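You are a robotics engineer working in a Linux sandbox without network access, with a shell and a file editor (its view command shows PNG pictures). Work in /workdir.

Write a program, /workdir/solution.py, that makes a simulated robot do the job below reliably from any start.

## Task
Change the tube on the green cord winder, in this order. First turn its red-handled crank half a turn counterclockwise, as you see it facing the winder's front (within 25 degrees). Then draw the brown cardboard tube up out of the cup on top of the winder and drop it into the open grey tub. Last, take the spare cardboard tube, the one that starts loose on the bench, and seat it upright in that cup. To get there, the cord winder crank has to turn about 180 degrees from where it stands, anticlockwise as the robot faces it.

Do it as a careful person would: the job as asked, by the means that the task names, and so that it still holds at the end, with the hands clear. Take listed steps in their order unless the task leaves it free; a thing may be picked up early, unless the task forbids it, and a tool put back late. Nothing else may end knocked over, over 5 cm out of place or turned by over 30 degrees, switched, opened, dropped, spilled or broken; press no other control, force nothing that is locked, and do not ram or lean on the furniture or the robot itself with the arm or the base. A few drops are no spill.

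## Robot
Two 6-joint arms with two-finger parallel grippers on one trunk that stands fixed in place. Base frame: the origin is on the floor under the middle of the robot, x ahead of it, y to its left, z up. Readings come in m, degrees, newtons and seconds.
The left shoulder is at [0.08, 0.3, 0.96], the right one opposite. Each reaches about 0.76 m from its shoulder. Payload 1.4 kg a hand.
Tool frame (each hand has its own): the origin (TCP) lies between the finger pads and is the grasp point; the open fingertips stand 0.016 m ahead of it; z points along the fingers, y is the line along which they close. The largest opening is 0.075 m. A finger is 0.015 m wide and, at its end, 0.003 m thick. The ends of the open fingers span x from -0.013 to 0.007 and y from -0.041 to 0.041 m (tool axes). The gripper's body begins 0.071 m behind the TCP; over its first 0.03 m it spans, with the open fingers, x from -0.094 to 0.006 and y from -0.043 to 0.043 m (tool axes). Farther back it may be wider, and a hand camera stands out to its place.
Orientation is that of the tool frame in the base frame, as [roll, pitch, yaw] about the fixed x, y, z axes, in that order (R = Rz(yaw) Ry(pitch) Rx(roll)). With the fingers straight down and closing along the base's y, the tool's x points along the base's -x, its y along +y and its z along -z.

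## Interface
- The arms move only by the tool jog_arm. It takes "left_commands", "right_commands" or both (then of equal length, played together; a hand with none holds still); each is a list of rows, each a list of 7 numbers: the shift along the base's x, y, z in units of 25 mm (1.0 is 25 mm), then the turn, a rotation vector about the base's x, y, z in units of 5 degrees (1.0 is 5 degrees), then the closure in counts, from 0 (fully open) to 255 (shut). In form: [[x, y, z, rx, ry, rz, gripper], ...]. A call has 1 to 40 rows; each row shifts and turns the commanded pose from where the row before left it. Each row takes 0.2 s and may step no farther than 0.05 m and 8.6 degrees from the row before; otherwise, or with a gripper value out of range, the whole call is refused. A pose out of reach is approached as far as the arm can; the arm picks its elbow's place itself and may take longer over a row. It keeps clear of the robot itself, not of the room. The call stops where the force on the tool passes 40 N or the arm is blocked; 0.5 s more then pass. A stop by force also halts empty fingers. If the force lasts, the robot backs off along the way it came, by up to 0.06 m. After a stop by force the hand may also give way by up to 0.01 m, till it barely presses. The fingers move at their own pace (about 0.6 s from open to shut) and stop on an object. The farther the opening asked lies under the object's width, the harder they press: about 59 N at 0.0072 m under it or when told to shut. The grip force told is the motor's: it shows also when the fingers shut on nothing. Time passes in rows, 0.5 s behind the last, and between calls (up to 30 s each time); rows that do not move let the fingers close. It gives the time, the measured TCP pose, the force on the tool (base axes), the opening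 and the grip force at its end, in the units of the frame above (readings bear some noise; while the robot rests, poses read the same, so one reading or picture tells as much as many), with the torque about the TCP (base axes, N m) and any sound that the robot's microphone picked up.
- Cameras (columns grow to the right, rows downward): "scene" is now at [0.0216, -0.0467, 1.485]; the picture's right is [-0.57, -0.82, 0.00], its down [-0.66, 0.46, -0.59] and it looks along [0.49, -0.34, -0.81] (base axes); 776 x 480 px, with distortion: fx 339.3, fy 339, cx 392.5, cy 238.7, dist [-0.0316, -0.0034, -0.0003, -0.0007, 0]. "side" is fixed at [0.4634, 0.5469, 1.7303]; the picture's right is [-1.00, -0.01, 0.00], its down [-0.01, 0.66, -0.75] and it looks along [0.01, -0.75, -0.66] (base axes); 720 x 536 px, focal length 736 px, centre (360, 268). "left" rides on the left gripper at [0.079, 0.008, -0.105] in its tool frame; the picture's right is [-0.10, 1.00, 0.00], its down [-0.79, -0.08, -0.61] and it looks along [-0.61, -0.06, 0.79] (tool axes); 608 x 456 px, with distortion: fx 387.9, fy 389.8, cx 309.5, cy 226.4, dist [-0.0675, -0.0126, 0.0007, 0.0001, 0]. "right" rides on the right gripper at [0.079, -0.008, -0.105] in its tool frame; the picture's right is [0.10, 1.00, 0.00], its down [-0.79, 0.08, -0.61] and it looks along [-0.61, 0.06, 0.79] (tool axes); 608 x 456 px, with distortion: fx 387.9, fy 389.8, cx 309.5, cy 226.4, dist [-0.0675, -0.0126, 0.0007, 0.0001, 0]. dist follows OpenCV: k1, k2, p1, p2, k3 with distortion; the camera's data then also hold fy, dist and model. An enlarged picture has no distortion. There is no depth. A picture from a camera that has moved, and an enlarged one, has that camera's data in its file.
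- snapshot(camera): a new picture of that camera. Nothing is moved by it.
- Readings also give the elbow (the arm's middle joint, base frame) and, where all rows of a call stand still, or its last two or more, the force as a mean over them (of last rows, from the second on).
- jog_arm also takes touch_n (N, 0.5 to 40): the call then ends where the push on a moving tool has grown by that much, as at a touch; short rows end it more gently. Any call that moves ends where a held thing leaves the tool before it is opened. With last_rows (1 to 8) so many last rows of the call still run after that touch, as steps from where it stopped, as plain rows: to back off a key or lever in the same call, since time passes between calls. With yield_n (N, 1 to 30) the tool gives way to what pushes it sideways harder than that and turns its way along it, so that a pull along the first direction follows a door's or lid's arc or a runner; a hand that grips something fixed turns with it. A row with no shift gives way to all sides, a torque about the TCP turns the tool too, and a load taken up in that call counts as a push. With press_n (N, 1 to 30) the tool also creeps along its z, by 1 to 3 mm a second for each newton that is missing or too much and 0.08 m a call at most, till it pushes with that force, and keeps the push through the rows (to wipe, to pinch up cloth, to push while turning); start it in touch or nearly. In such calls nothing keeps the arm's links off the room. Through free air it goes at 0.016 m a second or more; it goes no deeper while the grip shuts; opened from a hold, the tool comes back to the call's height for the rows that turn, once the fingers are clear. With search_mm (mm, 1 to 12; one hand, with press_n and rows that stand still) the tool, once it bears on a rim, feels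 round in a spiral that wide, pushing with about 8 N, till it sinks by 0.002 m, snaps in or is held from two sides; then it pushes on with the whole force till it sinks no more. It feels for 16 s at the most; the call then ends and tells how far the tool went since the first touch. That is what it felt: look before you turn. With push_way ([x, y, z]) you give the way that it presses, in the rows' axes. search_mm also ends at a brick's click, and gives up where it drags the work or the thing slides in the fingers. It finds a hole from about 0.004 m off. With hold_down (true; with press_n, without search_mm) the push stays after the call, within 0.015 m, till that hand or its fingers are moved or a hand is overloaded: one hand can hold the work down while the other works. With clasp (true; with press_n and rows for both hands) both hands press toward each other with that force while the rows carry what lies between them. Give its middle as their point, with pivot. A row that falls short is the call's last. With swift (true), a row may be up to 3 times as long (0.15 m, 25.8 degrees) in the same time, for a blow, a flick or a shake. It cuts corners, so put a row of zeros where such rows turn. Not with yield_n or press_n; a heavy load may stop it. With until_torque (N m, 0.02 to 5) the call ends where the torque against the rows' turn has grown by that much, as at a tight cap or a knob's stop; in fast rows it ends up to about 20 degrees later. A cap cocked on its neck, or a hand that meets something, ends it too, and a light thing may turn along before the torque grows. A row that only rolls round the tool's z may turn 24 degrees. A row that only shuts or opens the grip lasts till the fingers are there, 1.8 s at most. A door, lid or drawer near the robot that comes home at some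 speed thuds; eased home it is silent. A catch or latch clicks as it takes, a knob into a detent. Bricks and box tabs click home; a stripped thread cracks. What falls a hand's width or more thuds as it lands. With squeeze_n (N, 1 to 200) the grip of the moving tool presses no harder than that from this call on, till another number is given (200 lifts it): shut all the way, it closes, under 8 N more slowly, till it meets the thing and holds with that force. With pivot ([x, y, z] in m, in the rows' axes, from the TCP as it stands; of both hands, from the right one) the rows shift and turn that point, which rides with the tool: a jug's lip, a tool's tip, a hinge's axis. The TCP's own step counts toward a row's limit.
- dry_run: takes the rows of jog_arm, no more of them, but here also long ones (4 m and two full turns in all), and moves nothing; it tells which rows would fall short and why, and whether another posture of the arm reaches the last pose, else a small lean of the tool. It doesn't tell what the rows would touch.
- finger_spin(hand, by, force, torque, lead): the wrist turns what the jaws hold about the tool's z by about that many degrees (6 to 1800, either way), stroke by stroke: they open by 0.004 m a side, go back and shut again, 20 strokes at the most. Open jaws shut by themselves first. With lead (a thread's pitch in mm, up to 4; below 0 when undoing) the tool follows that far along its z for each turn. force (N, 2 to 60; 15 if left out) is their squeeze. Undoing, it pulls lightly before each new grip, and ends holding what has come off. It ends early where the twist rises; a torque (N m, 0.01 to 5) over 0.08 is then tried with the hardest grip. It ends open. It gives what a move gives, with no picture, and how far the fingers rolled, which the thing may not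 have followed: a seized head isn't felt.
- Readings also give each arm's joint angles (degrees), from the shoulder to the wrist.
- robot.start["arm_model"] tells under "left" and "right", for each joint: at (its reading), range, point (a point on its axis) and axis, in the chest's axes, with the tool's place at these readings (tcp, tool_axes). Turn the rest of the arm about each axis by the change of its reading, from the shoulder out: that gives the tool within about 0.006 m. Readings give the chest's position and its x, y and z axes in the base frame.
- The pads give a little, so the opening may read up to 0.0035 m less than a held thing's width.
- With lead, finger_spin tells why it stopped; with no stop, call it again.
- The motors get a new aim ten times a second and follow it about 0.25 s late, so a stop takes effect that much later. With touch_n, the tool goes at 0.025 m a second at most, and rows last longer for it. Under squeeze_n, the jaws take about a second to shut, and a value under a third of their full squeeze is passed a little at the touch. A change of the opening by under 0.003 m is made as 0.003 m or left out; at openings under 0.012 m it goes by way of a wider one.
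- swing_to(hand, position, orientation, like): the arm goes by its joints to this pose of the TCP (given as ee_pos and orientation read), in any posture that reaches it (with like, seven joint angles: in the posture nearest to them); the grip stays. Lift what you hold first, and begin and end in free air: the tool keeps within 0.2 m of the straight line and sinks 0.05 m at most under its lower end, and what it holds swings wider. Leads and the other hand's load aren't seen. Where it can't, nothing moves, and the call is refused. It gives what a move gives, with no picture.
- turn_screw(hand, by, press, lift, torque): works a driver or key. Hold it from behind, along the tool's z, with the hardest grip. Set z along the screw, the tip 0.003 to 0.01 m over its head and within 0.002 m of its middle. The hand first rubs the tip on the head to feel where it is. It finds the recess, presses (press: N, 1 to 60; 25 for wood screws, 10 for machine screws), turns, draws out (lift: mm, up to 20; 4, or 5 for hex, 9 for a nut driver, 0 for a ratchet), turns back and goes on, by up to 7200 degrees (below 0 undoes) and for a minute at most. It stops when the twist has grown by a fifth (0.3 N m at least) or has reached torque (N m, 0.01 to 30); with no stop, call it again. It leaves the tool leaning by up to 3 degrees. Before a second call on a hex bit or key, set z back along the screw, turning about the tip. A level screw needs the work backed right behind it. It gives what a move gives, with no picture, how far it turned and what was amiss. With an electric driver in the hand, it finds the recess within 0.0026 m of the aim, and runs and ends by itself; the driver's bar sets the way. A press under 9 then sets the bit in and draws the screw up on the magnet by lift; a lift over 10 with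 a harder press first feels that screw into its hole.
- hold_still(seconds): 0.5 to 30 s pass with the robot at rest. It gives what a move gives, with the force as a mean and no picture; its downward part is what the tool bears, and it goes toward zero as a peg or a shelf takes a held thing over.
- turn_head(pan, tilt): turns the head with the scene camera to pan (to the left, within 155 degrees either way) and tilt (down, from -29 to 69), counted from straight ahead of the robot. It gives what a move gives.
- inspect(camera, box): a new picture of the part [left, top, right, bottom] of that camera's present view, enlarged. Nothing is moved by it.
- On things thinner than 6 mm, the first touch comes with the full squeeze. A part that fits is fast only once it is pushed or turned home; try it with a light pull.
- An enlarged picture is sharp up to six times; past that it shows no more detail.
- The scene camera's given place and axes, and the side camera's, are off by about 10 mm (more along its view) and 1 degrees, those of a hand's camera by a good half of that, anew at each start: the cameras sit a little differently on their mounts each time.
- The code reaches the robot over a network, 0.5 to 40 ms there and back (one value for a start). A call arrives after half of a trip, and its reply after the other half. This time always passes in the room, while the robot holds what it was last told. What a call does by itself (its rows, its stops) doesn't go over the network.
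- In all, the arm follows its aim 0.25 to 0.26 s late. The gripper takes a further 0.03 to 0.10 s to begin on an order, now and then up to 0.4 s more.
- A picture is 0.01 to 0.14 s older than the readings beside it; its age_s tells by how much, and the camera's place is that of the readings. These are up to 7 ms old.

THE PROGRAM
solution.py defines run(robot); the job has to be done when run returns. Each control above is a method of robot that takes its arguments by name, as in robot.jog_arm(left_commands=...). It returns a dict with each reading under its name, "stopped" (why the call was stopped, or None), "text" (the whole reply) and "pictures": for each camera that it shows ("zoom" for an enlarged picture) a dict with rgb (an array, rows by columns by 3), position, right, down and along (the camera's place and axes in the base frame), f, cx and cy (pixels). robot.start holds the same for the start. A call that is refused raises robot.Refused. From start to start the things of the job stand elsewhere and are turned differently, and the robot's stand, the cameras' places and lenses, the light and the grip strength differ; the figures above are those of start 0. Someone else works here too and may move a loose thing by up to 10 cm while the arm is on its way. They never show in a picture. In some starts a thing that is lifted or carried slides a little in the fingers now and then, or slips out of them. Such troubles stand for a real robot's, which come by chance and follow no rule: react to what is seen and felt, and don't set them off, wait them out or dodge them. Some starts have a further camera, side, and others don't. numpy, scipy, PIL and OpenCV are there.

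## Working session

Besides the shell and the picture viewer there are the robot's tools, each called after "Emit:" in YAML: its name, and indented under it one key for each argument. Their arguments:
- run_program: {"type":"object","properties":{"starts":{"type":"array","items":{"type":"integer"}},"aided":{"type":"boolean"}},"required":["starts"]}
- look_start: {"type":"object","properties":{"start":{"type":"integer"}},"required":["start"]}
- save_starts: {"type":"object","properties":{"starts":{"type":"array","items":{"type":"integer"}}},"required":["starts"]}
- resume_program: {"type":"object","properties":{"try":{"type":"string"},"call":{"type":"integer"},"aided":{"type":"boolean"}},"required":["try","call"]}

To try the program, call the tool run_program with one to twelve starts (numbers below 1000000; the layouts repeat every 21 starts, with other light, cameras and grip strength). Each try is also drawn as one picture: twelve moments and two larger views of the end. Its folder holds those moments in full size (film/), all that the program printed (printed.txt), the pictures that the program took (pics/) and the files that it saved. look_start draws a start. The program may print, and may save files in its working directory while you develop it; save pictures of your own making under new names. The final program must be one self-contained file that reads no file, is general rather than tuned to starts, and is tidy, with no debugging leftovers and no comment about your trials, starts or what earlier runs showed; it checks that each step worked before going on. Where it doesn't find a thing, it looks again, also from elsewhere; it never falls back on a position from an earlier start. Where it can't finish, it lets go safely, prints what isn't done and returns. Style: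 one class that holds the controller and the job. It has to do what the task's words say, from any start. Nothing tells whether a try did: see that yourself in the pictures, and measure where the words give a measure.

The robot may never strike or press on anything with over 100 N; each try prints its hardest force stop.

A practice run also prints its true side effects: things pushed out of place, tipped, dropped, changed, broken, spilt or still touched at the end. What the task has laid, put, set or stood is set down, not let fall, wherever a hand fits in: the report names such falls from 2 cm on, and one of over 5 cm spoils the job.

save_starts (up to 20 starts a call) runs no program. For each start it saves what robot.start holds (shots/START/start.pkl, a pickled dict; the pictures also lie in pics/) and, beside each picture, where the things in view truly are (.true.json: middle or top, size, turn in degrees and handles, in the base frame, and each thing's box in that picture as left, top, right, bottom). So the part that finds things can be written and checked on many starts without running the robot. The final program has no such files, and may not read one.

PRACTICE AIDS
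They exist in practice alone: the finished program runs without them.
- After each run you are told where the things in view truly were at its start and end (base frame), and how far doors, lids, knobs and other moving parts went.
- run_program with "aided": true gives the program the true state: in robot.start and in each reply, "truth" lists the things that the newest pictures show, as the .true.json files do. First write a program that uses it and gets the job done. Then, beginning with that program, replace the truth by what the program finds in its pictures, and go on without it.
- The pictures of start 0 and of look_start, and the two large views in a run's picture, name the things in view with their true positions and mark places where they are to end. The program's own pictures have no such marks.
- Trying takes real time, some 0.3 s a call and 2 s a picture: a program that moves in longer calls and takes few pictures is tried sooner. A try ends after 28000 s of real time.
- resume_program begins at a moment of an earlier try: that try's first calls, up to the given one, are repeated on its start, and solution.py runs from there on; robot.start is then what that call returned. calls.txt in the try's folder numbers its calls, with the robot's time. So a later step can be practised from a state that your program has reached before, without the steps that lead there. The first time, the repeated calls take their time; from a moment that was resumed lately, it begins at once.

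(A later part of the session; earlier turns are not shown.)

```bash
cd /workdir && wc -l src/*.py && cat src/e_job.py
```

```text
   13 src/a_head.py
   85 src/b_geom.py
  171 src/c_model.py
  337 src/d_vision.py
  697 src/e_job.py
   73 src/z_dev.py
 1376 total

# ------------------------------------------------------------------------------------------ the job

TUBE_SQUEEZE, HANDLE_SQUEEZE = 12, 25
TIGHT, CLEAR, ENOUGH, ROOMY = 0.006, 0.012, 0.018, 0.025
HEADINGS = (0, -6, 6, -12, 12, -19, 19, -27, 27, -40, 40)
ATTEMPTS = 9


def best_plan(options, rooms_of, least=TIGHT):
    """Of pairs of a penalty and a plan, the plan whose tightest place leaves most for its penalty."""
    best, best_score = None, -np.inf
    for penalty, plan in sorted(options, key=first_of):
        needed, tightest = max(least, best_score + penalty), ENOUGH
        if needed >= ENOUGH:
            break
        for room in rooms_of(plan):
            tightest = min(tightest, room)
            if tightest <= needed:
                break
        else:
            best, best_score = plan, tightest - penalty
    return best


class TubeChange:
    """Controls the arms and the cameras, and does the job with them.

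    One hand works at a time while the other is parked.  A mishap is raised as a RuntimeError; the
    step is then taken up again from a fresh look at the bench.
    """

    def __init__(self, robot):
        self.robot = robot
        self.reading = robot.start
        self.hand = self.near_hand = "right"
        self.command = {hand: self.read_pose(hand) for hand in SIDES}
        self.opening = dict.fromkeys(SIDES, WIDE)
        self.way_out = None

        # How the map lies in the arms' readings and in the head camera's; where the hand cameras sit.
        self.origin, self.facing = np.zeros(3), np.eye(3)
        self.twist = dict.fromkeys(SIDES, np.eye(3))
        self.at_cup = None
        self.head = np.zeros(3), np.eye(3)
        self.mount = {}

        # What is known of the workplace.
        self.wide_view = self.bench_view = self.bench_front = None
        self.crank = self.crank_goal = self.tub = None
        self.tubes = {"old": SEATED, "spare": None}
        self.held_name = self.held = None

    # ------------------------------------------------------------------------------------- the steps

    def run(self):
        steps = [("drawing the arms back", self.stow_arms), ("finding the things", self.map_workplace),
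                 ("turning the crank", self.turn_crank),
                 ("dropping the old tube into the tub", self.discard_old_tube),
                 ("seating the spare tube", self.seat_spare_tube)]
        for index, (name, step) in enumerate(steps):
            if not self.persist(step):
                self.let_go()
                print("Not done:", "; ".join(left for left, _ in steps[index:]))
                return
            print("Done:", name)

    def persist(self, step):
        """Repeat a step until it sees that its work is done."""
        for _ in range(ATTEMPTS):
            try:
                self.back_out()
                if step():
                    return True
            except (RuntimeError, self.robot.Refused) as mishap:
                print("Looking again:", mishap)
        return False

    def let_go(self):
        """Put down what is held and take the hand away."""
        for action in (self.back_out, self.set_down, self.back_out, self.park):
            try:
                action()
            except (RuntimeError, self.robot.Refused) as mishap:
                print("While letting go:", mishap)

    def stow_arms(self):
        for hand in SIDES:
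            self.hand = hand
            position, axes = self.pose()
            self.follow([(np.array([0.32, position[1], position[2] + 0.015]), axes), park_pose(hand)])
        return True

    def map_workplace(self):
        """Find the things with the head camera, then tie the nearer arm to them with its own camera."""
        self.find_winder()
        self.survey()
        self.crank_goal = self.crank + 180
        self.use(self.near_hand)
        position = handle_at(self.crank) - [0.11, 0, 0]
        position[2] = max(position[2], 0.14)
        self.travel((position, tool_axes(0, 25)))
        self.align(winder_parts(self.crank), 0.05, "the crank")
        return True

    def turn_crank(self):
        def clear_of_crank(spare):
            return all(self.plan_stroke(start, end, spare) for start, end in strokes)

        self.survey()
        rest = self.crank_goal - self.crank
        if abs(rest) < 8:
            return True
        angles = np.linspace(self.crank, self.crank_goal, int(abs(rest) // 110) + 2)
        strokes = list(zip(angles, angles[1:]))
        if self.held is None and clear_of_crank(self.tubes["spare"]):
            self.stroke(self.plan_stroke(*strokes[0], self.tubes["spare"]))
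        else:
            self.pick("spare")
            self.set_down(clear_of_crank)
        return False

    def discard_old_tube(self):
        self.survey()
        if "old" not in self.tubes:
            return True
        self.pick("old", self.plan_drop)
        if not self.drop_into_tub():
            other = next(hand for hand in SIDES if hand != self.hand)
            self.set_down(lambda tube: self.plan_grasp(tube, other, easy=True))
        return False

    def seat_spare_tube(self):
        def seatable(held, hand):
            return hand == self.near_hand and self.plan_put(held, hand, UP * SEAT, taken=self.tubes["spare"])

        self.survey()
        if self.held is None and norm(self.tubes["spare"][0] - SEATED[0]) < 0.008:
            return True
        self.pick("spare", seatable)
        if seatable(self.held, self.hand):
            self.seat()
        else:
            self.set_down(lambda tube: self.plan_grasp(tube, self.near_hand, seatable, easy=True))
        return False

    # ------------------------------------------------------------------------------------- handiwork

    def stroke(self, poses):
        """Take the handle and carry it along an arc; it doesn't spin, so the hand turns with it."""
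        back = np.array([-0.065, 0, 0])
        self.use(self.near_hand)
        self.opening[self.hand] = AJAR
        self.travel(shifted(poses[0], back))
        self.align(winder_parts(self.crank), 0.02, "the crank")
        self.way_out = shifted(poses[0], back)
        self.follow(poses[:1], 0.012)
        self.creep(poses[0][0], 0.002, 0.004)
        self.grip(HANDLE_SQUEEZE, 0.022, "the handle")
        try:
            self.follow(poses[1:])
            for _ in range(3):
                lag = swing(*((position - HUB) * [0, 1, 1] for position in (self.pose()[0], poses[-1][0])))
                if norm(turn_between(np.eye(3), lag)) < 3:
                    break
                position, axes = self.to_map(self.command[self.hand])
                self.follow([(HUB + lag @ (position - HUB), lag @ axes)])
            self.follow([self.pose()])
        finally:
            self.way_out = shifted(self.pose(), back)
        self.back_out()

    def pick(self, name, usable=None):
        """Take a tube and lift it, if possible with a hand and a grasp that suit its further use."""
        if self.held is not None:
            return
        tube = self.tubes[name]
        in_cup = tube[0][2] > SEAT
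        hands = [self.near_hand] + [hand for hand in SIDES if hand != self.near_hand and not in_cup]
        plans = ((hand, self.plan_grasp(tube, hand, test)) for test in (usable, None) for hand in hands)
        hand, plan = next((choice for choice in plans if choice[1]), (None, None))
        if plan is None:
            raise RuntimeError(f"no hand can get at the {name} tube")
        stand_off, grasp, opening = plan
        self.use(hand)
        self.opening[hand] = opening
        self.travel(stand_off)
        self.align([tube_part(tube)], 0.02, f"the {name} tube")
        self.way_out = stand_off
        self.follow([grasp], 0.012)
        self.align([tube_part(tube)], 0.012, f"the {name} tube")
        self.creep(grasp[0])
        self.grip(TUBE_SQUEEZE, 2 * TUBE_RADIUS, f"the {name} tube")
        if in_cup:
            self.at_cup = self.origin, self.twist[hand]
        self.held_name, self.held = name, tube_in_tool(tube, self.pose())
        self.way_out = lifted(grasp)
        self.creep(self.way_out[0], 0.004, 0.008, 0.012)
        self.way_out = None
        self.check_held()

    def drop_into_tub(self):
        """Lower the held tube into the tub and let it go; False if this hand doesn't get there."""
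        for _ in range(4):
            plan = self.plan_drop(self.held, self.hand)
            if not plan:
                return False
            above, inside = plan
            self.travel(above)
            slide = self.check_held()
            view = self.head_view(self.tub[0] + UP * 0.04, 0.2)
            tub = find_tub(view, block(self.tub[0] - [0.13, 0.13, 0], self.tub[0] + [0.13, 0.13, 0]))
            if tub is None:
                raise RuntimeError("the tub is no longer where it was")
            moved, self.tub = norm(tub[0] - self.tub[0]), tub
            if moved < 0.008 and slide < 0.006:
                self.sight_held(view)
                self.creep(above[0], 0.004, 0.008)
                self.way_out = above
                self.follow([inside], 0.015)
                self.release(NARROW)
                self.back_out()
                return True
        raise RuntimeError("the tub or the tube keeps shifting")

    def seat(self):
        """Centre the held tube over the cup by both cameras, lower it in and let go once it is home."""
        if self.at_cup:
            self.origin, self.twist[self.hand] = self.at_cup
        pose = self.hover_over(UP * SEAT)
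        for height in (RIM + 0.012, RIM + 0.007, RIM + 0.007, RIM + 0.007):
            self.bring_foot(UP * height)
            self.check_held()
            self.sight_held(self.head_view(UP * RIM, 0.1))
            if height < RIM + 0.01 and norm(foot_of(self.held_tube())[:2]) < 0.0015:
                break
        self.bring_foot(UP * (SEAT + 0.001))
        self.check_held()
        foot = foot_of(self.held_tube())
        if foot[2] > SEAT + 0.008 or norm(foot[:2]) > 0.008:
            raise RuntimeError("the tube did not go into the cup")
        self.release(AJAR)
        self.way_out = drawn_back((self.pose()[0], pose[1]))
        self.back_out()

    def set_down(self, suits=None):
        """Stand or lay the held tube on the nearest bare spot of the bench that suits."""
        if self.held is None:
            return
        place = self.plan_spot(suits) or self.plan_spot(None)
        if not place:
            raise RuntimeError("there is no room to put the tube down")
        pose = self.hover_over(*place)
        self.follow([shifted(pose, UP * 0.012)], 0.015)
        self.check_held()
        depth = tube_solid(self.held_tube())[:, 2].min() + 0.002
        self.creep(self.pose()[0] - UP * depth, 0.01, 0.003)
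        self.release(AJAR)
        self.way_out = drawn_back((self.pose()[0], pose[1]))
        self.back_out()

    def hover_over(self, spot, standing=True):
        """Carry the held tube to above a spot, allowing for slides; gives the pose that sets it down."""
        for _ in range(4):
            pose = self.plan_put(self.held, self.hand, spot, standing)
            if not pose:
                break
            self.travel(lifted(pose))
            if self.check_held() < 0.004:
                self.way_out = lifted(pose)
                return pose
        raise RuntimeError("the tube has shifted in the fingers")

    def bring_foot(self, goal):
        self.creep(self.pose()[0] + goal - foot_of(self.held_tube()), 0.0012, 0.0024)

    # -------------------------------------------------------------------------------------- planning

    def obstacles(self, but=None, crank=True):
        """Boxes round all that is on the bench, but for one tube and the one that is held."""
        bench = block([self.bench_front, -2, -1], [2, 2, 0])
        boxes = [box_round(solid) for solid in (bench, PLATE, BODY, CUP, *GUIDE)] + [CONE_BOX] + tub_boxes(self.tub)
        if crank:
            boxes += [box_round(solid, HUB, crank_axes(self.crank)) for solid in (HANDLE, CRANK_ARM)]
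        return boxes + [tube_box(tube) for name, tube in self.tubes.items()
                        if name != self.held_name and tube is not but]

    def rooms(self, hand, poses, points, boxes):
        """The clearance of the arm and of points on its tool at each pose, or its spare reach if less."""
        for pose in poses:
            posture = arm_posture(hand, *self.to_base(pose, hand))
            if posture is None:
                yield -1.0
            else:
                arm = arm_solids((posture[0] - self.origin) @ self.facing)
                yield min(posture[1], distance_to(boxes, np.vstack([placed(points, *pose), *arm])))

    def heading_to(self, point, hand):
        return bearing(point - (arm_base(hand) - self.origin) @ self.facing)

    def plan_stroke(self, start, end, spare):
        """The poses for one stroke of the crank; None if the spare tube, placed so, is in its way."""
        angles = np.linspace(start, end, int(abs(end - start) / 5) + 2)
        crank = np.vstack([block(solid.min(axis=0), solid.max(axis=0), (4, 2, 4)) for solid in (HANDLE, CRANK_ARM)])
        swept = np.vstack([placed(crank, HUB, crank_axes(angle)) for angle in angles])
        if distance_to([tube_box(spare)], swept) < CLEAR:
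            return None
        boxes = self.obstacles(self.tubes["spare"], crank=False) + [tube_box(spare)]
        points = np.vstack(hand_solids(self.near_hand, AJAR))

        def rooms_of(poses):
            ends = [shifted(pose, [back, 0, 0]) for pose in (poses[0], poses[-1]) for back in (0, -0.03, -0.065)]
            return self.rooms(self.near_hand, ends + poses[::2], points, boxes)

        options = [(6e-5 * abs(roll + 10) + 2e-4 * abs(dip - 25),
                    [(handle_at(angle), crank_axes(roll + angle - angles.mean()) @ tool_axes(0, dip))
                     for angle in angles])
                   for dip in (25, 15, 35) for roll in range(-55, 40, 15)]
        return best_plan(options, rooms_of, CLEAR)

    def plan_grasp(self, tube, hand, usable=None, easy=False):
        """A stand-off pose, a grasp and an opening for taking a tube; None if there is none.

        A grip is a height above the tube's middle, a depth past it and a penalty.  An easy grasp
        has the firmest grip and room to spare.
        """
        if stands(tube):
            headings = [(self.heading_to(tube[0], hand) + offset, 1e-4 * abs(offset)) for offset in HEADINGS]
            dips = [(dip, 2e-4 * abs(dip - 30)) for dip in (10, 15, 18, 21, 24, 27, 30, 35, 42, 50, 60)]
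            grips = [(0.015, 0.002, 0.0), (0.021, -0.002, 0.003), (0.025, -0.004, 0.006)]
            stand_offs = [(0.06, 0.015), (0.03, 0.05)]
        else:
            headings = [(bearing(tube[1] * sign), 0.0) for sign in (1, -1)]
< truncated lines 342-407 >
...ef plan_route(self, start, goal):
        """The shortest of some detours up and back that keeps clear of things; None if none does."""
        solids = hand_solids(self.hand, max(self.gap(), self.opening[self.hand]))
        if self.held is not None:
            solids.append(tube_solid(self.held)[::4])
        points, boxes = np.vstack(solids), self.obstacles()
        ends = list(zip((start[0], goal[0]), self.rooms(self.hand, (start, goal), points, boxes)))

        def cost(route):
            corners = np.array([pose[0] for pose in route])
            overhang = np.maximum(self.bench_front + 0.03 - corners[:, 0], 0).sum()
            return norm(np.diff(corners, axis=0), axis=1).sum() + 5 * overhang * (self.held is not None)

        heights = (0, 0.04, 0.08, 0.13, 0.19)
        routes = [[start, shifted(start, UP * rise - back * forward(start[1])),
                   shifted(goal, UP * fall - before * forward(goal[1])), goal]
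                  for rise, fall, back, before in itertools.product(heights, heights, (0, 0.05, 0.11), (0, 0.05, 0.11))]
        best, least_lack = None, 0.012
        for route in sorted(routes, key=cost):
            lack = 0.0
            for pose in (pose for leg in zip(route, route[1:]) for pose in between(*leg, 0.02, 8)):
                needed = min(ROOMY, *(room + 0.2 * norm(pose[0] - end) for end, room in ends)) - 0.003
                lack = max(lack, needed - next(self.rooms(self.hand, [pose], points, boxes)))
                if lack >= least_lack:
                    break
            else:
                best, least_lack = route[1:], lack
                if lack == 0:
                    break
        return best

    # --------------------------------------------------------------------------------------- looking

    def find_winder(self):
        """Lay the map on the winder, turning the head until it shows."""
        for pan in (0, -35, 35):
            self.head = np.zeros(3), np.eye(3)
            self.aim_head(pan)
            guess = guess_winder(self.wide_view)
            if guess is None:
                continue
            self.head = -guess[0] @ guess[1], guess[1].T
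            self.aim_head(pan)
            if self.register_head():
                shift, axes = self.head
                camera = self.wide_view["origin"]
                self.facing = turn(UP * bearing(axes[0]))
                self.origin = (camera - shift) @ axes - self.facing @ camera
                self.twist = dict.fromkeys(SIDES, self.facing)
                self.near_hand = "left" if self.origin[1] > 0 else "right"
                return
        raise RuntimeError("the winder is not to be seen")

    def aim_head(self, pan):
        self.reading = self.robot.turn_head(pan=pan, tilt=45)
        self.wide_view = self.head_view()

    def register_head(self):
        """Correct the head camera's pose by the winder's outline; False if that doesn't fit."""
        view = self.head_view(np.array([0.03, 0, 0.085]), 0.17)
        before = view["origin"], view["axes"]
        if not register(view):
            return False
        change = view["axes"] @ before[1].T
        self.head = view["origin"] + change @ (self.head[0] - before[0]), change @ self.head[1]
        self.wide_view.update(origin=view["origin"], axes=change @ self.wide_view["axes"])
        return True

    def head_view(self, centre=None, radius=None):
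        """The head camera's view in the map, enlarged round a point, with the working arm masked."""
        if centre is None:
            picture = self.robot.snapshot(camera="scene")["pictures"]["scene"]
        else:
            size = np.array(self.wide_view["hidden"].shape[::-1])
            half = size / size[1] * radius * pixels_per_metre(self.wide_view, centre)
            half = np.minimum(half, size / 2)
            middle = np.clip(project(self.wide_view, centre)[0], half, size - half)
            box = [int(edge) for edge in np.r_[middle - half, middle + half]]
            picture = self.robot.inspect(camera="scene", box=box)["pictures"]["zoom"]
        view = make_view(picture)
        view["origin"], view["axes"] = placed(view["origin"], *self.head), self.head[1] @ view["axes"]
        posture = arm_posture(self.hand, *self.read_pose(self.hand))
        if self.tub is not None and posture:
            pose = self.pose()
            solids = [placed(solid, *pose) for solid in hand_solids(self.hand, self.gap())]
            solids += arm_solids((posture[0] - self.origin) @ self.facing)
            view["hidden"] = grown(silhouette(view, *solids), 0.002 * pixels_per_metre(view, pose[0]))
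        return view

    def hand_view(self, close=True):
        """The working hand's view in the map, with its fingers masked."""
        view = make_view(self.robot.snapshot(camera=self.hand)["pictures"][self.hand], close)
        (position, axes), pose = self.read_pose(self.hand), self.pose()
        camera = (view["origin"] - position) @ axes + self.mount.get(self.hand, 0)
        view["origin"], view["axes"] = placed(camera, *pose), pose[1] @ axes.T @ view["axes"]
        view["hidden"] = grown(silhouette(view, *(placed(finger, *pose) for finger in fingers(self.gap()))), 2)
        return view

    def calibrate_hand(self):
        """Find how far the parked hand's camera sits from its given place, by the fingertips.

        Of two pictures at different dips, only the fingers are dark in both.
        """
        views = []
        for dip in (25, 12):
            self.follow([self.to_map(park_pose(self.hand, dip))])
            views.append(self.hand_view())
        light = cv2.GaussianBlur(np.max([view["rgb"].mean(axis=2) for view in views], axis=0), (0, 0), 0.8)
        view, pose = views[-1], self.pose()
        tips = placed(np.array([[0.006, side * (self.gap() / 2 + 0.002), 0.0155] for side in (-1, 1)]), *pose)
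        lines = [sight_line(view, find_fingertip(light, pixel)) for pixel in project(view, tips)]
        across = [np.eye(3) - np.outer(line, line) for line in lines]
        offset = np.linalg.solve(sum(across), sum(part @ (tip - view["origin"]) for part, tip in zip(across, tips)))
        self.mount[self.hand] = offset @ pose[1] if norm(offset) < 0.025 else np.zeros(3)

    def bench_views(self):
        """Views of the bench: from the head, then with the head turned, then from each hand."""
        middle = np.array([0.03, 0.08, 0.03])
        if self.held is not None:
            yield self.head_view(middle, 0.28)
        self.park()
        yield self.head_view(middle, 0.28)
        for side in (1, -1, 0):
            self.aim_head(bearing(self.origin) + 12 + 20 * side)
            if self.register_head():
                yield self.head_view(middle + [0, 0.25 * side, 0], 0.36)
        for hand in SIDES if self.held is None else ():
            self.use(hand)
            parked = self.to_map(park_pose(hand))
            self.follow([(parked[0], tool_axes(0.7 * bearing(middle - parked[0]), 52))])
            view = self.hand_view(close=False)
            self.follow([parked])
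            if register(view):
                yield view

    def survey(self):
        """Find the crank's angle, the tub and the tubes afresh."""
        for view in self.bench_views():
            if self.bench_front is None:
                self.bench_front = find_bench_front(view)
            if self.held is not None:
                view["hidden"] |= grown(silhouette(view, tube_solid(self.held_tube())), 8)
            region = block([self.bench_front, -0.55, 0], [0.36, 0.7, 0])
            crank, tub = find_crank(view), find_tub(view, region)
            if crank is None or tub is None:
                continue
            middle = 0 if self.crank_goal is None else self.crank_goal - 90
            self.crank, self.tub, self.bench_view = middle + (crank - middle + 180) % 360 - 180, tub, view
            if self.identify_tubes(view, region):
                return
        raise RuntimeError("the crank, the tub or a tube is not to be seen")

    def identify_tubes(self, view, region):
        """Tell the tubes in view apart by where each was last; False if one is not accounted for."""
        def moved(name, tube):
            return 0.1 if self.tubes[name] is None else norm(tube[0] - self.tubes[name][0])

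        names = [name for name in self.tubes if name != self.held_name]
        found = find_tubes(view, region, self.tub)
        if "old" in names and len(found) < len(names) and all(moved("old", tube) > 0.03 for tube in found):
            if shows_tube_in_tub(view, self.tub) or within_tub(self.tub, self.tubes["old"][0]):
                names.remove("old")
                del self.tubes["old"]
        orders = list(itertools.permutations(found, len(names)))
        if orders:
            self.tubes.update(zip(names, min(orders, key=lambda order: sum(map(moved, names, order)))))
        return bool(orders)

    def align(self, parts, window, what):
        """Correct where the hand is in the map by what its camera sees of some parts."""
        view, pose = self.hand_view(), self.pose()
        shift, spin, quality = find_near(view, parts, pose[0], window, 3 if len(parts) > 1 else 1.5)
        if quality < 0.5 or norm(shift) > window:
            raise RuntimeError(f"{what} is not where it was")
        self.origin = self.origin + self.facing @ (shift @ turn(spin))
        self.twist[self.hand] = self.twist[self.hand] @ turn(spin)

    def check_held(self):
        """Measure how the tube sits in the fingers; gives how far its foot has moved in them."""
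        view, pose, before = self.hand_view(), self.pose(), self.held
        for tilt in (0, 15, -15, 30, -30):
            tube = tube_from_tool([turn([0, tilt, 0]) @ part for part in before], pose)
            shift, spin, quality = find_near(view, [tube_part(tube)], tube[0], 0.016, 3)
            if quality > 0.65:
                self.held = tube_in_tool((tube[0] + shift, turn(spin) @ tube[1]), pose)
                break
        return norm(foot_of(self.held) - foot_of(before))

    def sight_held(self, view):
        """Correct where the hand is in the map by where the head camera sees the held tube."""
        tube = self.held_tube()
        shift, _, quality = fit_pose(view, [tube_part(tube)], foot_of(tube), [0.004, 0.004, 0.0005, 1.5, 1.5, 0],
                                     reaches=(20, 14, 9, 6, 4, 3, 3))
        if quality > 0.5:
            self.origin = self.origin - self.facing @ shift

    # ---------------------------------------------------------------------------------------- moving

    def read_pose(self, hand):
        axes = Rotation.from_euler("xyz", self.reading[hand + "_orientation"], degrees=True).as_matrix()
        return np.array(self.reading[hand + "_ee_pos"], float), axes

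    def to_base(self, pose, hand):
        return self.origin + self.facing @ pose[0], self.twist[hand] @ pose[1]

    def to_map(self, pose):
        return (pose[0] - self.origin) @ self.facing, self.twist[self.hand].T @ pose[1]

    def pose(self):
        return self.to_map(self.read_pose(self.hand))

    def gap(self):
        return self.reading[self.hand + "_finger_gap"]

    def held_tube(self):
        return tube_from_tool(self.held, self.pose())

    def use(self, hand):
        if hand != self.hand:
            self.park()
            self.hand = hand
        if hand not in self.mount:
            self.calibrate_hand()

    def park(self):
        goal = self.to_map(park_pose(self.hand))
        if norm(goal[0] - self.pose()[0]) > 0.03:
            self.travel(goal)

    def travel(self, goal):
        route = self.plan_route(self.pose(), goal)
        if route is None:
            raise RuntimeError("there is no clear way for the hand")
        self.follow(route)

    def back_out(self):
        """Leave the work by the way that was noted on going in."""
        if self.way_out is not None:
            if self.held is None and self.opening[self.hand] == 0:
                self.release(AJAR)
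            way_out, self.way_out = self.way_out, None
            self.follow([way_out], 0.012)

    def creep(self, goal, across=0.0015, upright=0.003, step=0.007):
        """Go straight to within some way of a position, in short moves that are each aimed anew."""
        start = self.pose()[0]
        aims = np.linspace(start, goal, int(norm(goal - start) / step) + 2)[1:]
        for aim in [*aims, goal, goal, goal]:
            position, command = self.pose()[0], self.to_map(self.command[self.hand])
            if norm((goal - position) / [across, across, upright]) < 1 or norm(command[0] - position) > 0.018:
                return
            self.follow([shifted(command, aim - position)])

    def follow(self, poses, step=0.025):
        """Move the tool along straight lines through poses of the map."""
        steps, last = [], self.command[self.hand]
        for goal in poses:
            for pose in between(last, self.to_base(goal, self.hand), step, 6):
                if norm(pose[0] - last[0]) > 1e-5 or norm(turn_between(last[1], pose[1])) > 1e-3:
                    steps.append(pose)
                    last = pose
        for first in range(0, len(steps), 40):
            self.jog(steps[first:first + 40])

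    def grip(self, squeeze, width, what):
        self.opening[self.hand] = 0
        self.jog([self.command[self.hand]] * 3, squeeze_n=squeeze)
        if abs(self.gap() - width) > 0.006:
            raise RuntimeError(f"the fingers did not close on {what}")

    def release(self, opening):
        self.forget_held()
        self.opening[self.hand] = opening
        self.jog([self.command[self.hand]] * 2)

    def forget_held(self):
        if self.held is not None:
            self.tubes[self.held_name] = self.held_tube()
            self.held_name = self.held = None

    def jog(self, steps, **options):
        """Send one call of rows through poses of the base frame, and see how it went."""
        closure = round(255 * (1 - self.opening[self.hand] / WIDE))
        rows = [[*((after[0] - before[0]) / 0.025).tolist(), *(turn_between(before[1], after[1]) / 5).tolist(), closure]
                for before, after in zip([self.command[self.hand], *steps], steps)]
        self.reading = self.robot.jog_arm(**{self.hand + "_commands": rows}, **options)
        stopped, short = self.reading["stopped"], "out of reach" in self.reading["text"]
        self.command[self.hand] = self.read_pose(self.hand) if stopped or short else steps[-1]
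        if self.held is not None and (stopped or self.gap() < 0.024):
            self.reading = self.robot.hold_still(seconds=1.5)
            if self.gap() < 0.02:
                self.forget_held()
                raise RuntimeError("the tube slipped out of the fingers")
        if stopped or norm(self.command[self.hand][0] - steps[-1][0]) > 0.012:
            raise RuntimeError(stopped or "the arm fell short")


def run(robot):
    TubeChange(robot).run()
```

```bash
cd /workdir && sed -n 325,410p src/e_job.py
```

```text
        has the firmest grip and room to spare.
        """
        if stands(tube):
            headings = [(self.heading_to(tube[0], hand) + offset, 1e-4 * abs(offset)) for offset in HEADINGS]
            dips = [(dip, 2e-4 * abs(dip - 30)) for dip in (10, 15, 18, 21, 24, 27, 30, 35, 42, 50, 60)]
            grips = [(0.015, 0.002, 0.0), (0.021, -0.002, 0.003), (0.025, -0.004, 0.006)]
            stand_offs = [(0.06, 0.015), (0.03, 0.05)]
        else:
            headings = [(bearing(tube[1] * sign), 0.0) for sign in (1, -1)]
            dips = [(dip, 1e-4 * abs(dip - 60)) for dip in range(30, 91, 10)]
            grips, stand_offs = [(0.008, 0.002, 0.0)], [(0.02, 0.045)]
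        options = []
        for (dip, dip_penalty), (height, depth, grip_penalty) in itertools.product(dips, grips[:1] if easy else grips):
            grasps = [((tube[0] + UP * height + depth * level(heading), tool_axes(heading, dip)),
                       dip_penalty + grip_penalty + penalty) for heading, penalty in headings]
            if usable is None or usable(tube_in_tool(tube, grasps[0][0]), hand):
                options += [(penalty + 0.1 * (WIDE - opening) + 0.05 * up,
                             (shifted(grasp, up * UP - back * forward(grasp[1])), grasp, opening))
                            for grasp, penalty in grasps for opening in (WIDE, AJAR, NARROW) for back, up in stand_offs]
        boxes = self.obstacles(tube)
        points = {opening: np.vstack(hand_solids(hand, opening)) for opening in (WIDE, AJAR, NARROW)}

        def rooms_of(plan):
            stand_off, grasp, opening = plan
            yield from self.rooms(hand, [grasp, lifted(grasp)], points[opening], boxes)
            yield from self.rooms(hand, between(grasp, stand_off, 0.025, 10), points[opening], boxes)

        return best_plan(options, rooms_of, CLEAR if easy and stands(tube) else TIGHT)

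    def plan_put(self, held, hand, spot, standing=True, taken=None):
        """The pose that rests a tube, held so, on a spot; None if there is none."""
        dip = np.degrees(np.arctan2(-held[1][2], -held[1][0])) + (0 if standing else 90)
        anchor, goal = (foot_of(held), spot) if standing else (held[0], spot + UP * TUBE_RADIUS)
        options = []
        for offset, lean in itertools.product(HEADINGS, (0, -4, 4)):
            axes = tool_axes(self.heading_to(spot, hand) + offset, dip + lean)
            options.append((1e-4 * abs(offset) + 2e-3 * abs(lean), (goal - axes @ anchor, axes)))
        boxes, points = self.obstacles(taken), np.vstack(hand_solids(hand, AJAR))
        return best_plan(options, lambda pose: self.rooms(hand, [lifted(pose), pose, drawn_back(pose)], points, boxes),
                         TIGHT if standing else 0.003)

    def plan_spot(self, suits):
        """The nearest bare spot that suits the held tube, and whether to stand it there."""
        here = self.held_tube()[0] * [1, 1, 0]
        spots = block([self.bench_front + 0.03, -0.3, 0], [self.bench_front + 0.23, 0.4, 0], (9, 29, 1))
        others = self.obstacles()[1:]
        others += [box_round(block([-0.07, -0.025, 0], [0.07, 0.025, 0]), tube[0] * [1, 1, 0])
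                   for name, tube in self.tubes.items() if name != self.held_name]
        for spot in sorted(spots, key=lambda spot: norm(spot - here) + 0.15 * (spot[0] < self.bench_front + 0.06)):
            patch = block(spot - [0.025, 0.035, 0], spot + [0.035, 0.035, 0], (4, 5, 1))
            if distance_to(others, patch) < 0.005 or not is_bare(self.bench_view, patch):
                continue
            for standing in (True, False):
                pose = self.plan_put(self.held, self.hand, spot, standing)
                if pose and (suits is None or suits(tube_from_tool(self.held, pose))):
                    return spot, standing
        return None

    def plan_drop(self, held, hand):
        """Poses above the tub and in it for letting go of a tube held so; None if there are none."""
        heading, solid = self.heading_to(self.tub[0], hand), tube_solid(held)[::4]
        options = []
        for dip, offset in itertools.product((0, 10, 20, 30, 40, 55), HEADINGS[:3]):
            axes = tool_axes(heading + offset, dip)
            hanging = solid @ axes.T
            for short in (0, 0.012, 0.024, 0.036):
                position = self.tub[0] - short * level(heading) - np.r_[(axes @ held[0])[:2], hanging[:, 2].min()]
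                if within_tub(self.tub, hanging + position, 0.014):
                    above = position + UP * (TUB_HEIGHT + 0.02), axes
                    options += [(0.15 * (height + short) + 1e-4 * (abs(dip - 30) + abs(offset)),
                                 (above, (position + UP * height, axes))) for height in (0.016, 0.032, 0.048, 0.064)]
        boxes, points = self.obstacles(), np.vstack(hand_solids(hand, NARROW))
        return best_plan(options, lambda poses: self.rooms(hand, poses, points, boxes), 0.01)

    def plan_route(self, start, goal):
        """The shortest of some detours up and back that keeps clear of things; None if none does."""
        solids = hand_solids(self.hand, max(self.gap(), self.opening[self.hand]))
        if self.held is not None:
            solids.append(tube_solid(self.held)[::4])
        points, boxes = np.vstack(solids), self.obstacles()
        ends = list(zip((start[0], goal[0]), self.rooms(self.hand, (start, goal), points, boxes)))

        def cost(route):
            corners = np.array([pose[0] for pose in route])
            overhang = np.maximum(self.bench_front + 0.03 - corners[:, 0], 0).sum()
            return norm(np.diff(corners, axis=0), axis=1).sum() + 5 * overhang * (self.held is not None)
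```

```bash
cd /workdir && cat src/a_head.py src/b_geom.py src/c_model.py
```

```text
"""Change the tube on the cord winder: crank half a turn, old tube into the tub, spare into the cup.

The head camera maps the bench by fitting the outlines of simple solids to its pictures.  The hand
cameras guide the last centimetres to each grasp, and every move is planned against that map.
Lengths are in metres and angles in degrees.
"""
import itertools

import cv2
import numpy as np
from numpy.linalg import norm
from scipy.spatial.transform import Rotation


# ---------------------------------------------------------------------------------------- geometry

UP = np.array([0.0, 0.0, 1.0])


def first_of(items):
    return items[0]


def turn(vector):
    """Rotation matrix of a rotation vector."""
    return cv2.Rodrigues(np.radians(np.asarray(vector, float)))[0]


def turn_between(first, second):
    """Rotation vector that takes the first orientation to the second."""
    return Rotation.from_matrix(second @ first.T).as_rotvec(degrees=True)


def unit(vector):
    return np.asarray(vector, float) / norm(vector)


def swing(first, second):
    """Smallest rotation that takes one direction to another."""
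    normal = np.cross(first, second)
    size = norm(normal)
    return turn(normal / max(size, 1e-9) * np.degrees(np.arctan2(size, first @ second)))


def level(heading):
    """Horizontal unit vector."""
    return turn(UP * heading)[:, 0]


def bearing(vector):
    return np.degrees(np.arctan2(vector[1], vector[0]))


def tool_axes(heading, dip):
    """Fingers pointing along a heading and dipped below the horizontal, the camera under them."""
    return turn(UP * heading) @ turn([0, 90 + dip, 0])


def between(first, second, step, step_angle):
    """Evenly spaced poses that lead from one pose to another, the last included."""
    shift, spin = second[0] - first[0], turn_between(first[1], second[1])
    count = int(np.ceil(max(norm(shift) / step, norm(spin) / step_angle, 1)))
    return [(first[0] + shift * share, turn(spin * share) @ first[1])
            for share in np.arange(1, count + 1) / count]


def shifted(pose, shift):
    return pose[0] + shift, pose[1]


def forward(axes):
    """The horizontal way that a tool faces, whatever its dip."""
    return unit(np.cross(axes[:, 1], UP))


def placed(points, position, axes):
    return points @ axes.T + position


def block(low, high, counts=(2, 2, 2)):
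    """A grid of points that fills a box."""
    return np.array(list(itertools.product(*map(np.linspace, low, high, counts))))


def prism(half_x, half_y, corner, levels, step=10):
    """Vertices of an upright solid with rounded corners; levels are pairs of height and inset."""
    angles = np.radians(np.arange(step / 2, 360, step))
    out = np.column_stack([np.cos(angles), np.sin(angles)])
    core = np.sign(out) * [half_x - corner, half_y - corner]
    return np.vstack([np.column_stack([core + out * (corner - inset), np.full(len(out), z)])
                      for z, inset in levels])


def rod(radius, length):
    """Vertices of a chamfered cylinder along z, about its middle."""
    end, edge = length / 2, 0.001
    return prism(radius, radius, radius, [(-end, edge), (edge - end, 0), (end - edge, 0), (end, edge)])


# ------------------------------------------------------------------------------------ the workplace
# The map's origin is on the bench under the winder's cup; its x runs from the winder's front to its
# back.  A pose is a position and a rotation matrix; a tube is its centre and its axis.

TUBE_RADIUS, TUBE_LENGTH = 0.0149, 0.07
TUBE = rod(TUBE_RADIUS, TUBE_LENGTH)
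TUB_HALF, TUB_HEIGHT = np.array([0.07, 0.055]), 0.06
TUB = prism(*TUB_HALF, 0.008, [(0, 0), (TUB_HEIGHT, 0)], 30)

SEAT, RIM = 0.156, 0.176
SEATED = (UP * (SEAT + TUBE_LENGTH / 2), UP)
HUB, CRANK_RADIUS = np.array([-0.098, 0, 0.105]), 0.062
PLATE = prism(0.135, 0.09, 0.003, [(0, 0.001), (0.002, 0), (0.01, 0), (0.012, 0.002)], 30) + [0.076, 0, 0]
BODY = prism(0.05, 0.045, 0.012, [(0.02, 0), (0.138, 0), (0.144, 0.0016), (0.1484, 0.006), (0.15, 0.011)])
CUP = prism(0.0235, 0.0235, 0.018, [(0.15, 0), (RIM + 0.002, 0)], 30)
CUP_FRONT = [placed(block([0.019, -0.006, 0.15], [0.0235, 0.006, RIM + 0.001]), 0, turn(UP * heading))
             for heading in range(90, 271, 30)]
CONE = block([0.07, -0.08, 0.012], [0.2, 0.08, 0.135])
CONE_BOX = np.array([0.15, 0, 0.055]), turn(UP * 45), np.array([0.039, 0.039, 0.045]), 0.034
GUIDE = [block([0.14, -0.07, 0], [0.16, -0.05, 0.24]), block([0.062, -0.07, 0.205], [0.16, 0.01, 0.24])]
HANDLE = rod(0.011, 0.06)[:, ::-1] + [0, 0, CRANK_RADIUS]
CRANK_ARM = block([0.028, -0.013, -0.047], [0.04, 0.013, CRANK_RADIUS + 0.012])


def tube_solid(tube):
    return placed(TUBE, tube[0], swing(UP, tube[1]))


def foot_of(tube):
    return tube[0] - tube[1] * TUBE_LENGTH / 2


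def tube_in_tool(tube, pose):
    """A tube in the frame of a tool, its axis pointing away from the hand camera's side."""
    axis = tube[1] @ pose[1]
    return (tube[0] - pose[0]) @ pose[1], axis * -np.sign(axis[0])


def tube_from_tool(held, pose):
    return placed(held[0], *pose), pose[1] @ held[1]


def stands(tube):
    return abs(tube[1][2]) > 0.9


def within_tub(tub, points, margin=0.0):
    """Whether points lie over the tub's floor."""
    return bool(np.all(np.abs(((points - tub[0]) @ tub[1])[..., :2]) < TUB_HALF - margin))


def crank_axes(angle):
    """The crank's orientation, at an angle counterclockwise from straight up as seen from the front."""
    return turn([-angle, 0, 0])


def handle_at(angle):
    return HUB + crank_axes(angle) @ UP * CRANK_RADIUS


def winder_parts(crank):
    """The winder's handle, plate and body, as parts to fit."""
    handle, arm = (placed(solid, HUB, crank_axes(crank)) for solid in (HANDLE, CRANK_ARM))
    return [(handle, "red", []), (PLATE, "green", [BODY, CUP, CONE, handle, arm]),
            (BODY, "green", [PLATE, CUP, handle, arm])]


def tube_part(tube):
    """A tube as a part to fit."""
    in_cup = norm(tube[0] - SEATED[0]) < 0.06
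    return tube_solid(tube), "card", CUP_FRONT if in_cup else []


def box_round(solid, position=(0, 0, 0), axes=np.eye(3)):
    """An obstacle: the centre, axes, half sizes and rounding of the box round a placed solid."""
    low, high = solid.min(axis=0), solid.max(axis=0)
    return position + axes @ (low + high) / 2, axes, (high - low) / 2, 0.0


def tube_box(tube):
    return tube[0], swing(UP, tube[1]), UP * (TUBE_LENGTH / 2 - 0.007), TUBE_RADIUS


def tub_boxes(tub):
    """The four walls of the tub."""
    outer = np.r_[TUB_HALF, TUB_HEIGHT]
    walls = [block(inner, outer) for inner in ([outer[0] - 0.003, -outer[1], 0], [-outer[0], outer[1] - 0.003, 0])]
    return [box_round(wall * [sign, sign, 1], *tub) for wall in walls for sign in (1, -1)]


def distance_to(boxes, points):
    """Least distance from points to obstacles; below zero where they are inside."""
    centres, axes, halves, rounding = map(np.array, zip(*boxes))
    beyond = np.abs((points - centres[:, None]) @ axes) - halves[:, None]
    outside = norm(np.maximum(beyond, 0), axis=2) + np.minimum(beyond.max(axis=2), 0)
    return np.min(outside - rounding[:, None])


# ---------------------------------------------------------------------------------------- the robot

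SIDES = {"left": 1, "right": -1}
WIDE, AJAR, NARROW = 0.075, 0.056, 0.046
UPPER_ARM, FOREARM, WRIST_LINK, LONGEST_SPAN = 0.264, 0.2523, 0.074, 0.5155
PALM = block([-0.094, -0.046, -0.095], [0.006, 0.046, -0.071], (6, 6, 2))
MOTOR = prism(0.03, 0.03, 0.03, [(-0.11, 0), (-0.15, 0)], 45) + [-0.044, 0, 0]
CAMERA = placed(block([-0.0125] * 3, [0.0125] * 3, (3, 3, 3)), [0.088, 0, -0.119], turn([0, -37.6, 0]))
CAMERA_STALK = block([0, -0.01, -0.13], [0.075, 0.01, -0.114], (6, 2, 2))


def fingers(gap):
    """The two fingers, as points of the tool frame."""
    slices = []
    for back in np.linspace(-0.016, 0.068, 9):
        top = np.interp(back, [-0.016, 0.03, 0.05, 0.058], [-0.005, -0.044, -0.075, -0.097])
        thickness = np.interp(back, [-0.016, 0.06], [0.003, 0.03])
        slices.append(block([top, gap / 2, -back], [0.007, gap / 2 + thickness, -back], (3, 2, 1)))
    return [np.vstack(slices) * [1, side, 1] for side in (-1, 1)]


def hand_solids(hand, gap):
    return [*fingers(gap), PALM, MOTOR, CAMERA + [0, 0.008 * SIDES[hand], 0], CAMERA_STALK]


def arm_base(hand):
    return np.array([0.06, 0.3 * SIDES[hand], 0.96])


def park_pose(hand, dip=25):
    """A pose of the base frame that is clear of the bench and of the head camera's view."""
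    return np.array([0.3, 0.42 * SIDES[hand], 1.08]), tool_axes(0, dip)


def lifted(pose):
    """A pose that has raised a held tube off the bench, or out of the cup."""
    return shifted(pose, UP * (0.045 if pose[0][2] > SEAT else 0.022))


def drawn_back(pose):
    return shifted(pose, 0.02 * UP - 0.055 * forward(pose[1]))


def arm_posture(hand, position, axes):
    """The wrist's two joints and the elbow for a tool pose of the base frame, and the reach to spare.

    None if the arm can't take that pose.
    """
    base = arm_base(hand)
    wrist = position + axes @ [-0.044, 0, -0.1663]
    outward = unit((wrist - base) * [1, 1, 0])
    across = np.cross(UP, outward)
    link = unit(axes[:, 2] - across * (axes[:, 2] @ across))
    shoulder, knuckle = base + 0.02 * outward, wrist - WRIST_LINK * link
    span = norm(knuckle - shoulder)
    if not 0.1 < span < LONGEST_SPAN:
        return None
    rise = np.degrees(np.arccos((span ** 2 + UPPER_ARM ** 2 - FOREARM ** 2) / (2 * span * UPPER_ARM)))
    elbow = shoulder + UPPER_ARM * turn(-rise * across) @ unit(knuckle - shoulder)
    pitch = np.degrees(np.arctan2(np.cross(knuckle - elbow, link) @ across, (knuckle - elbow) @ link))
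    roll = np.degrees(np.arccos(np.clip(axes[:, 0] @ np.cross(across, link), -1, 1)))
    if not -70 < pitch < 98 or roll > 112 or abs(axes[:, 2] @ across) > 0.98:
        return None
    return np.array([wrist, knuckle, elbow]), LONGEST_SPAN - span


def arm_solids(joints):
    """The wrist and the forearm, as points."""
    bulk = np.vstack([np.eye(3), -np.eye(3)]) * 0.045
    return [np.vstack([bulk + point for point in np.linspace(first, second, 4)])
            for first, second in zip(joints, joints[1:])]
```

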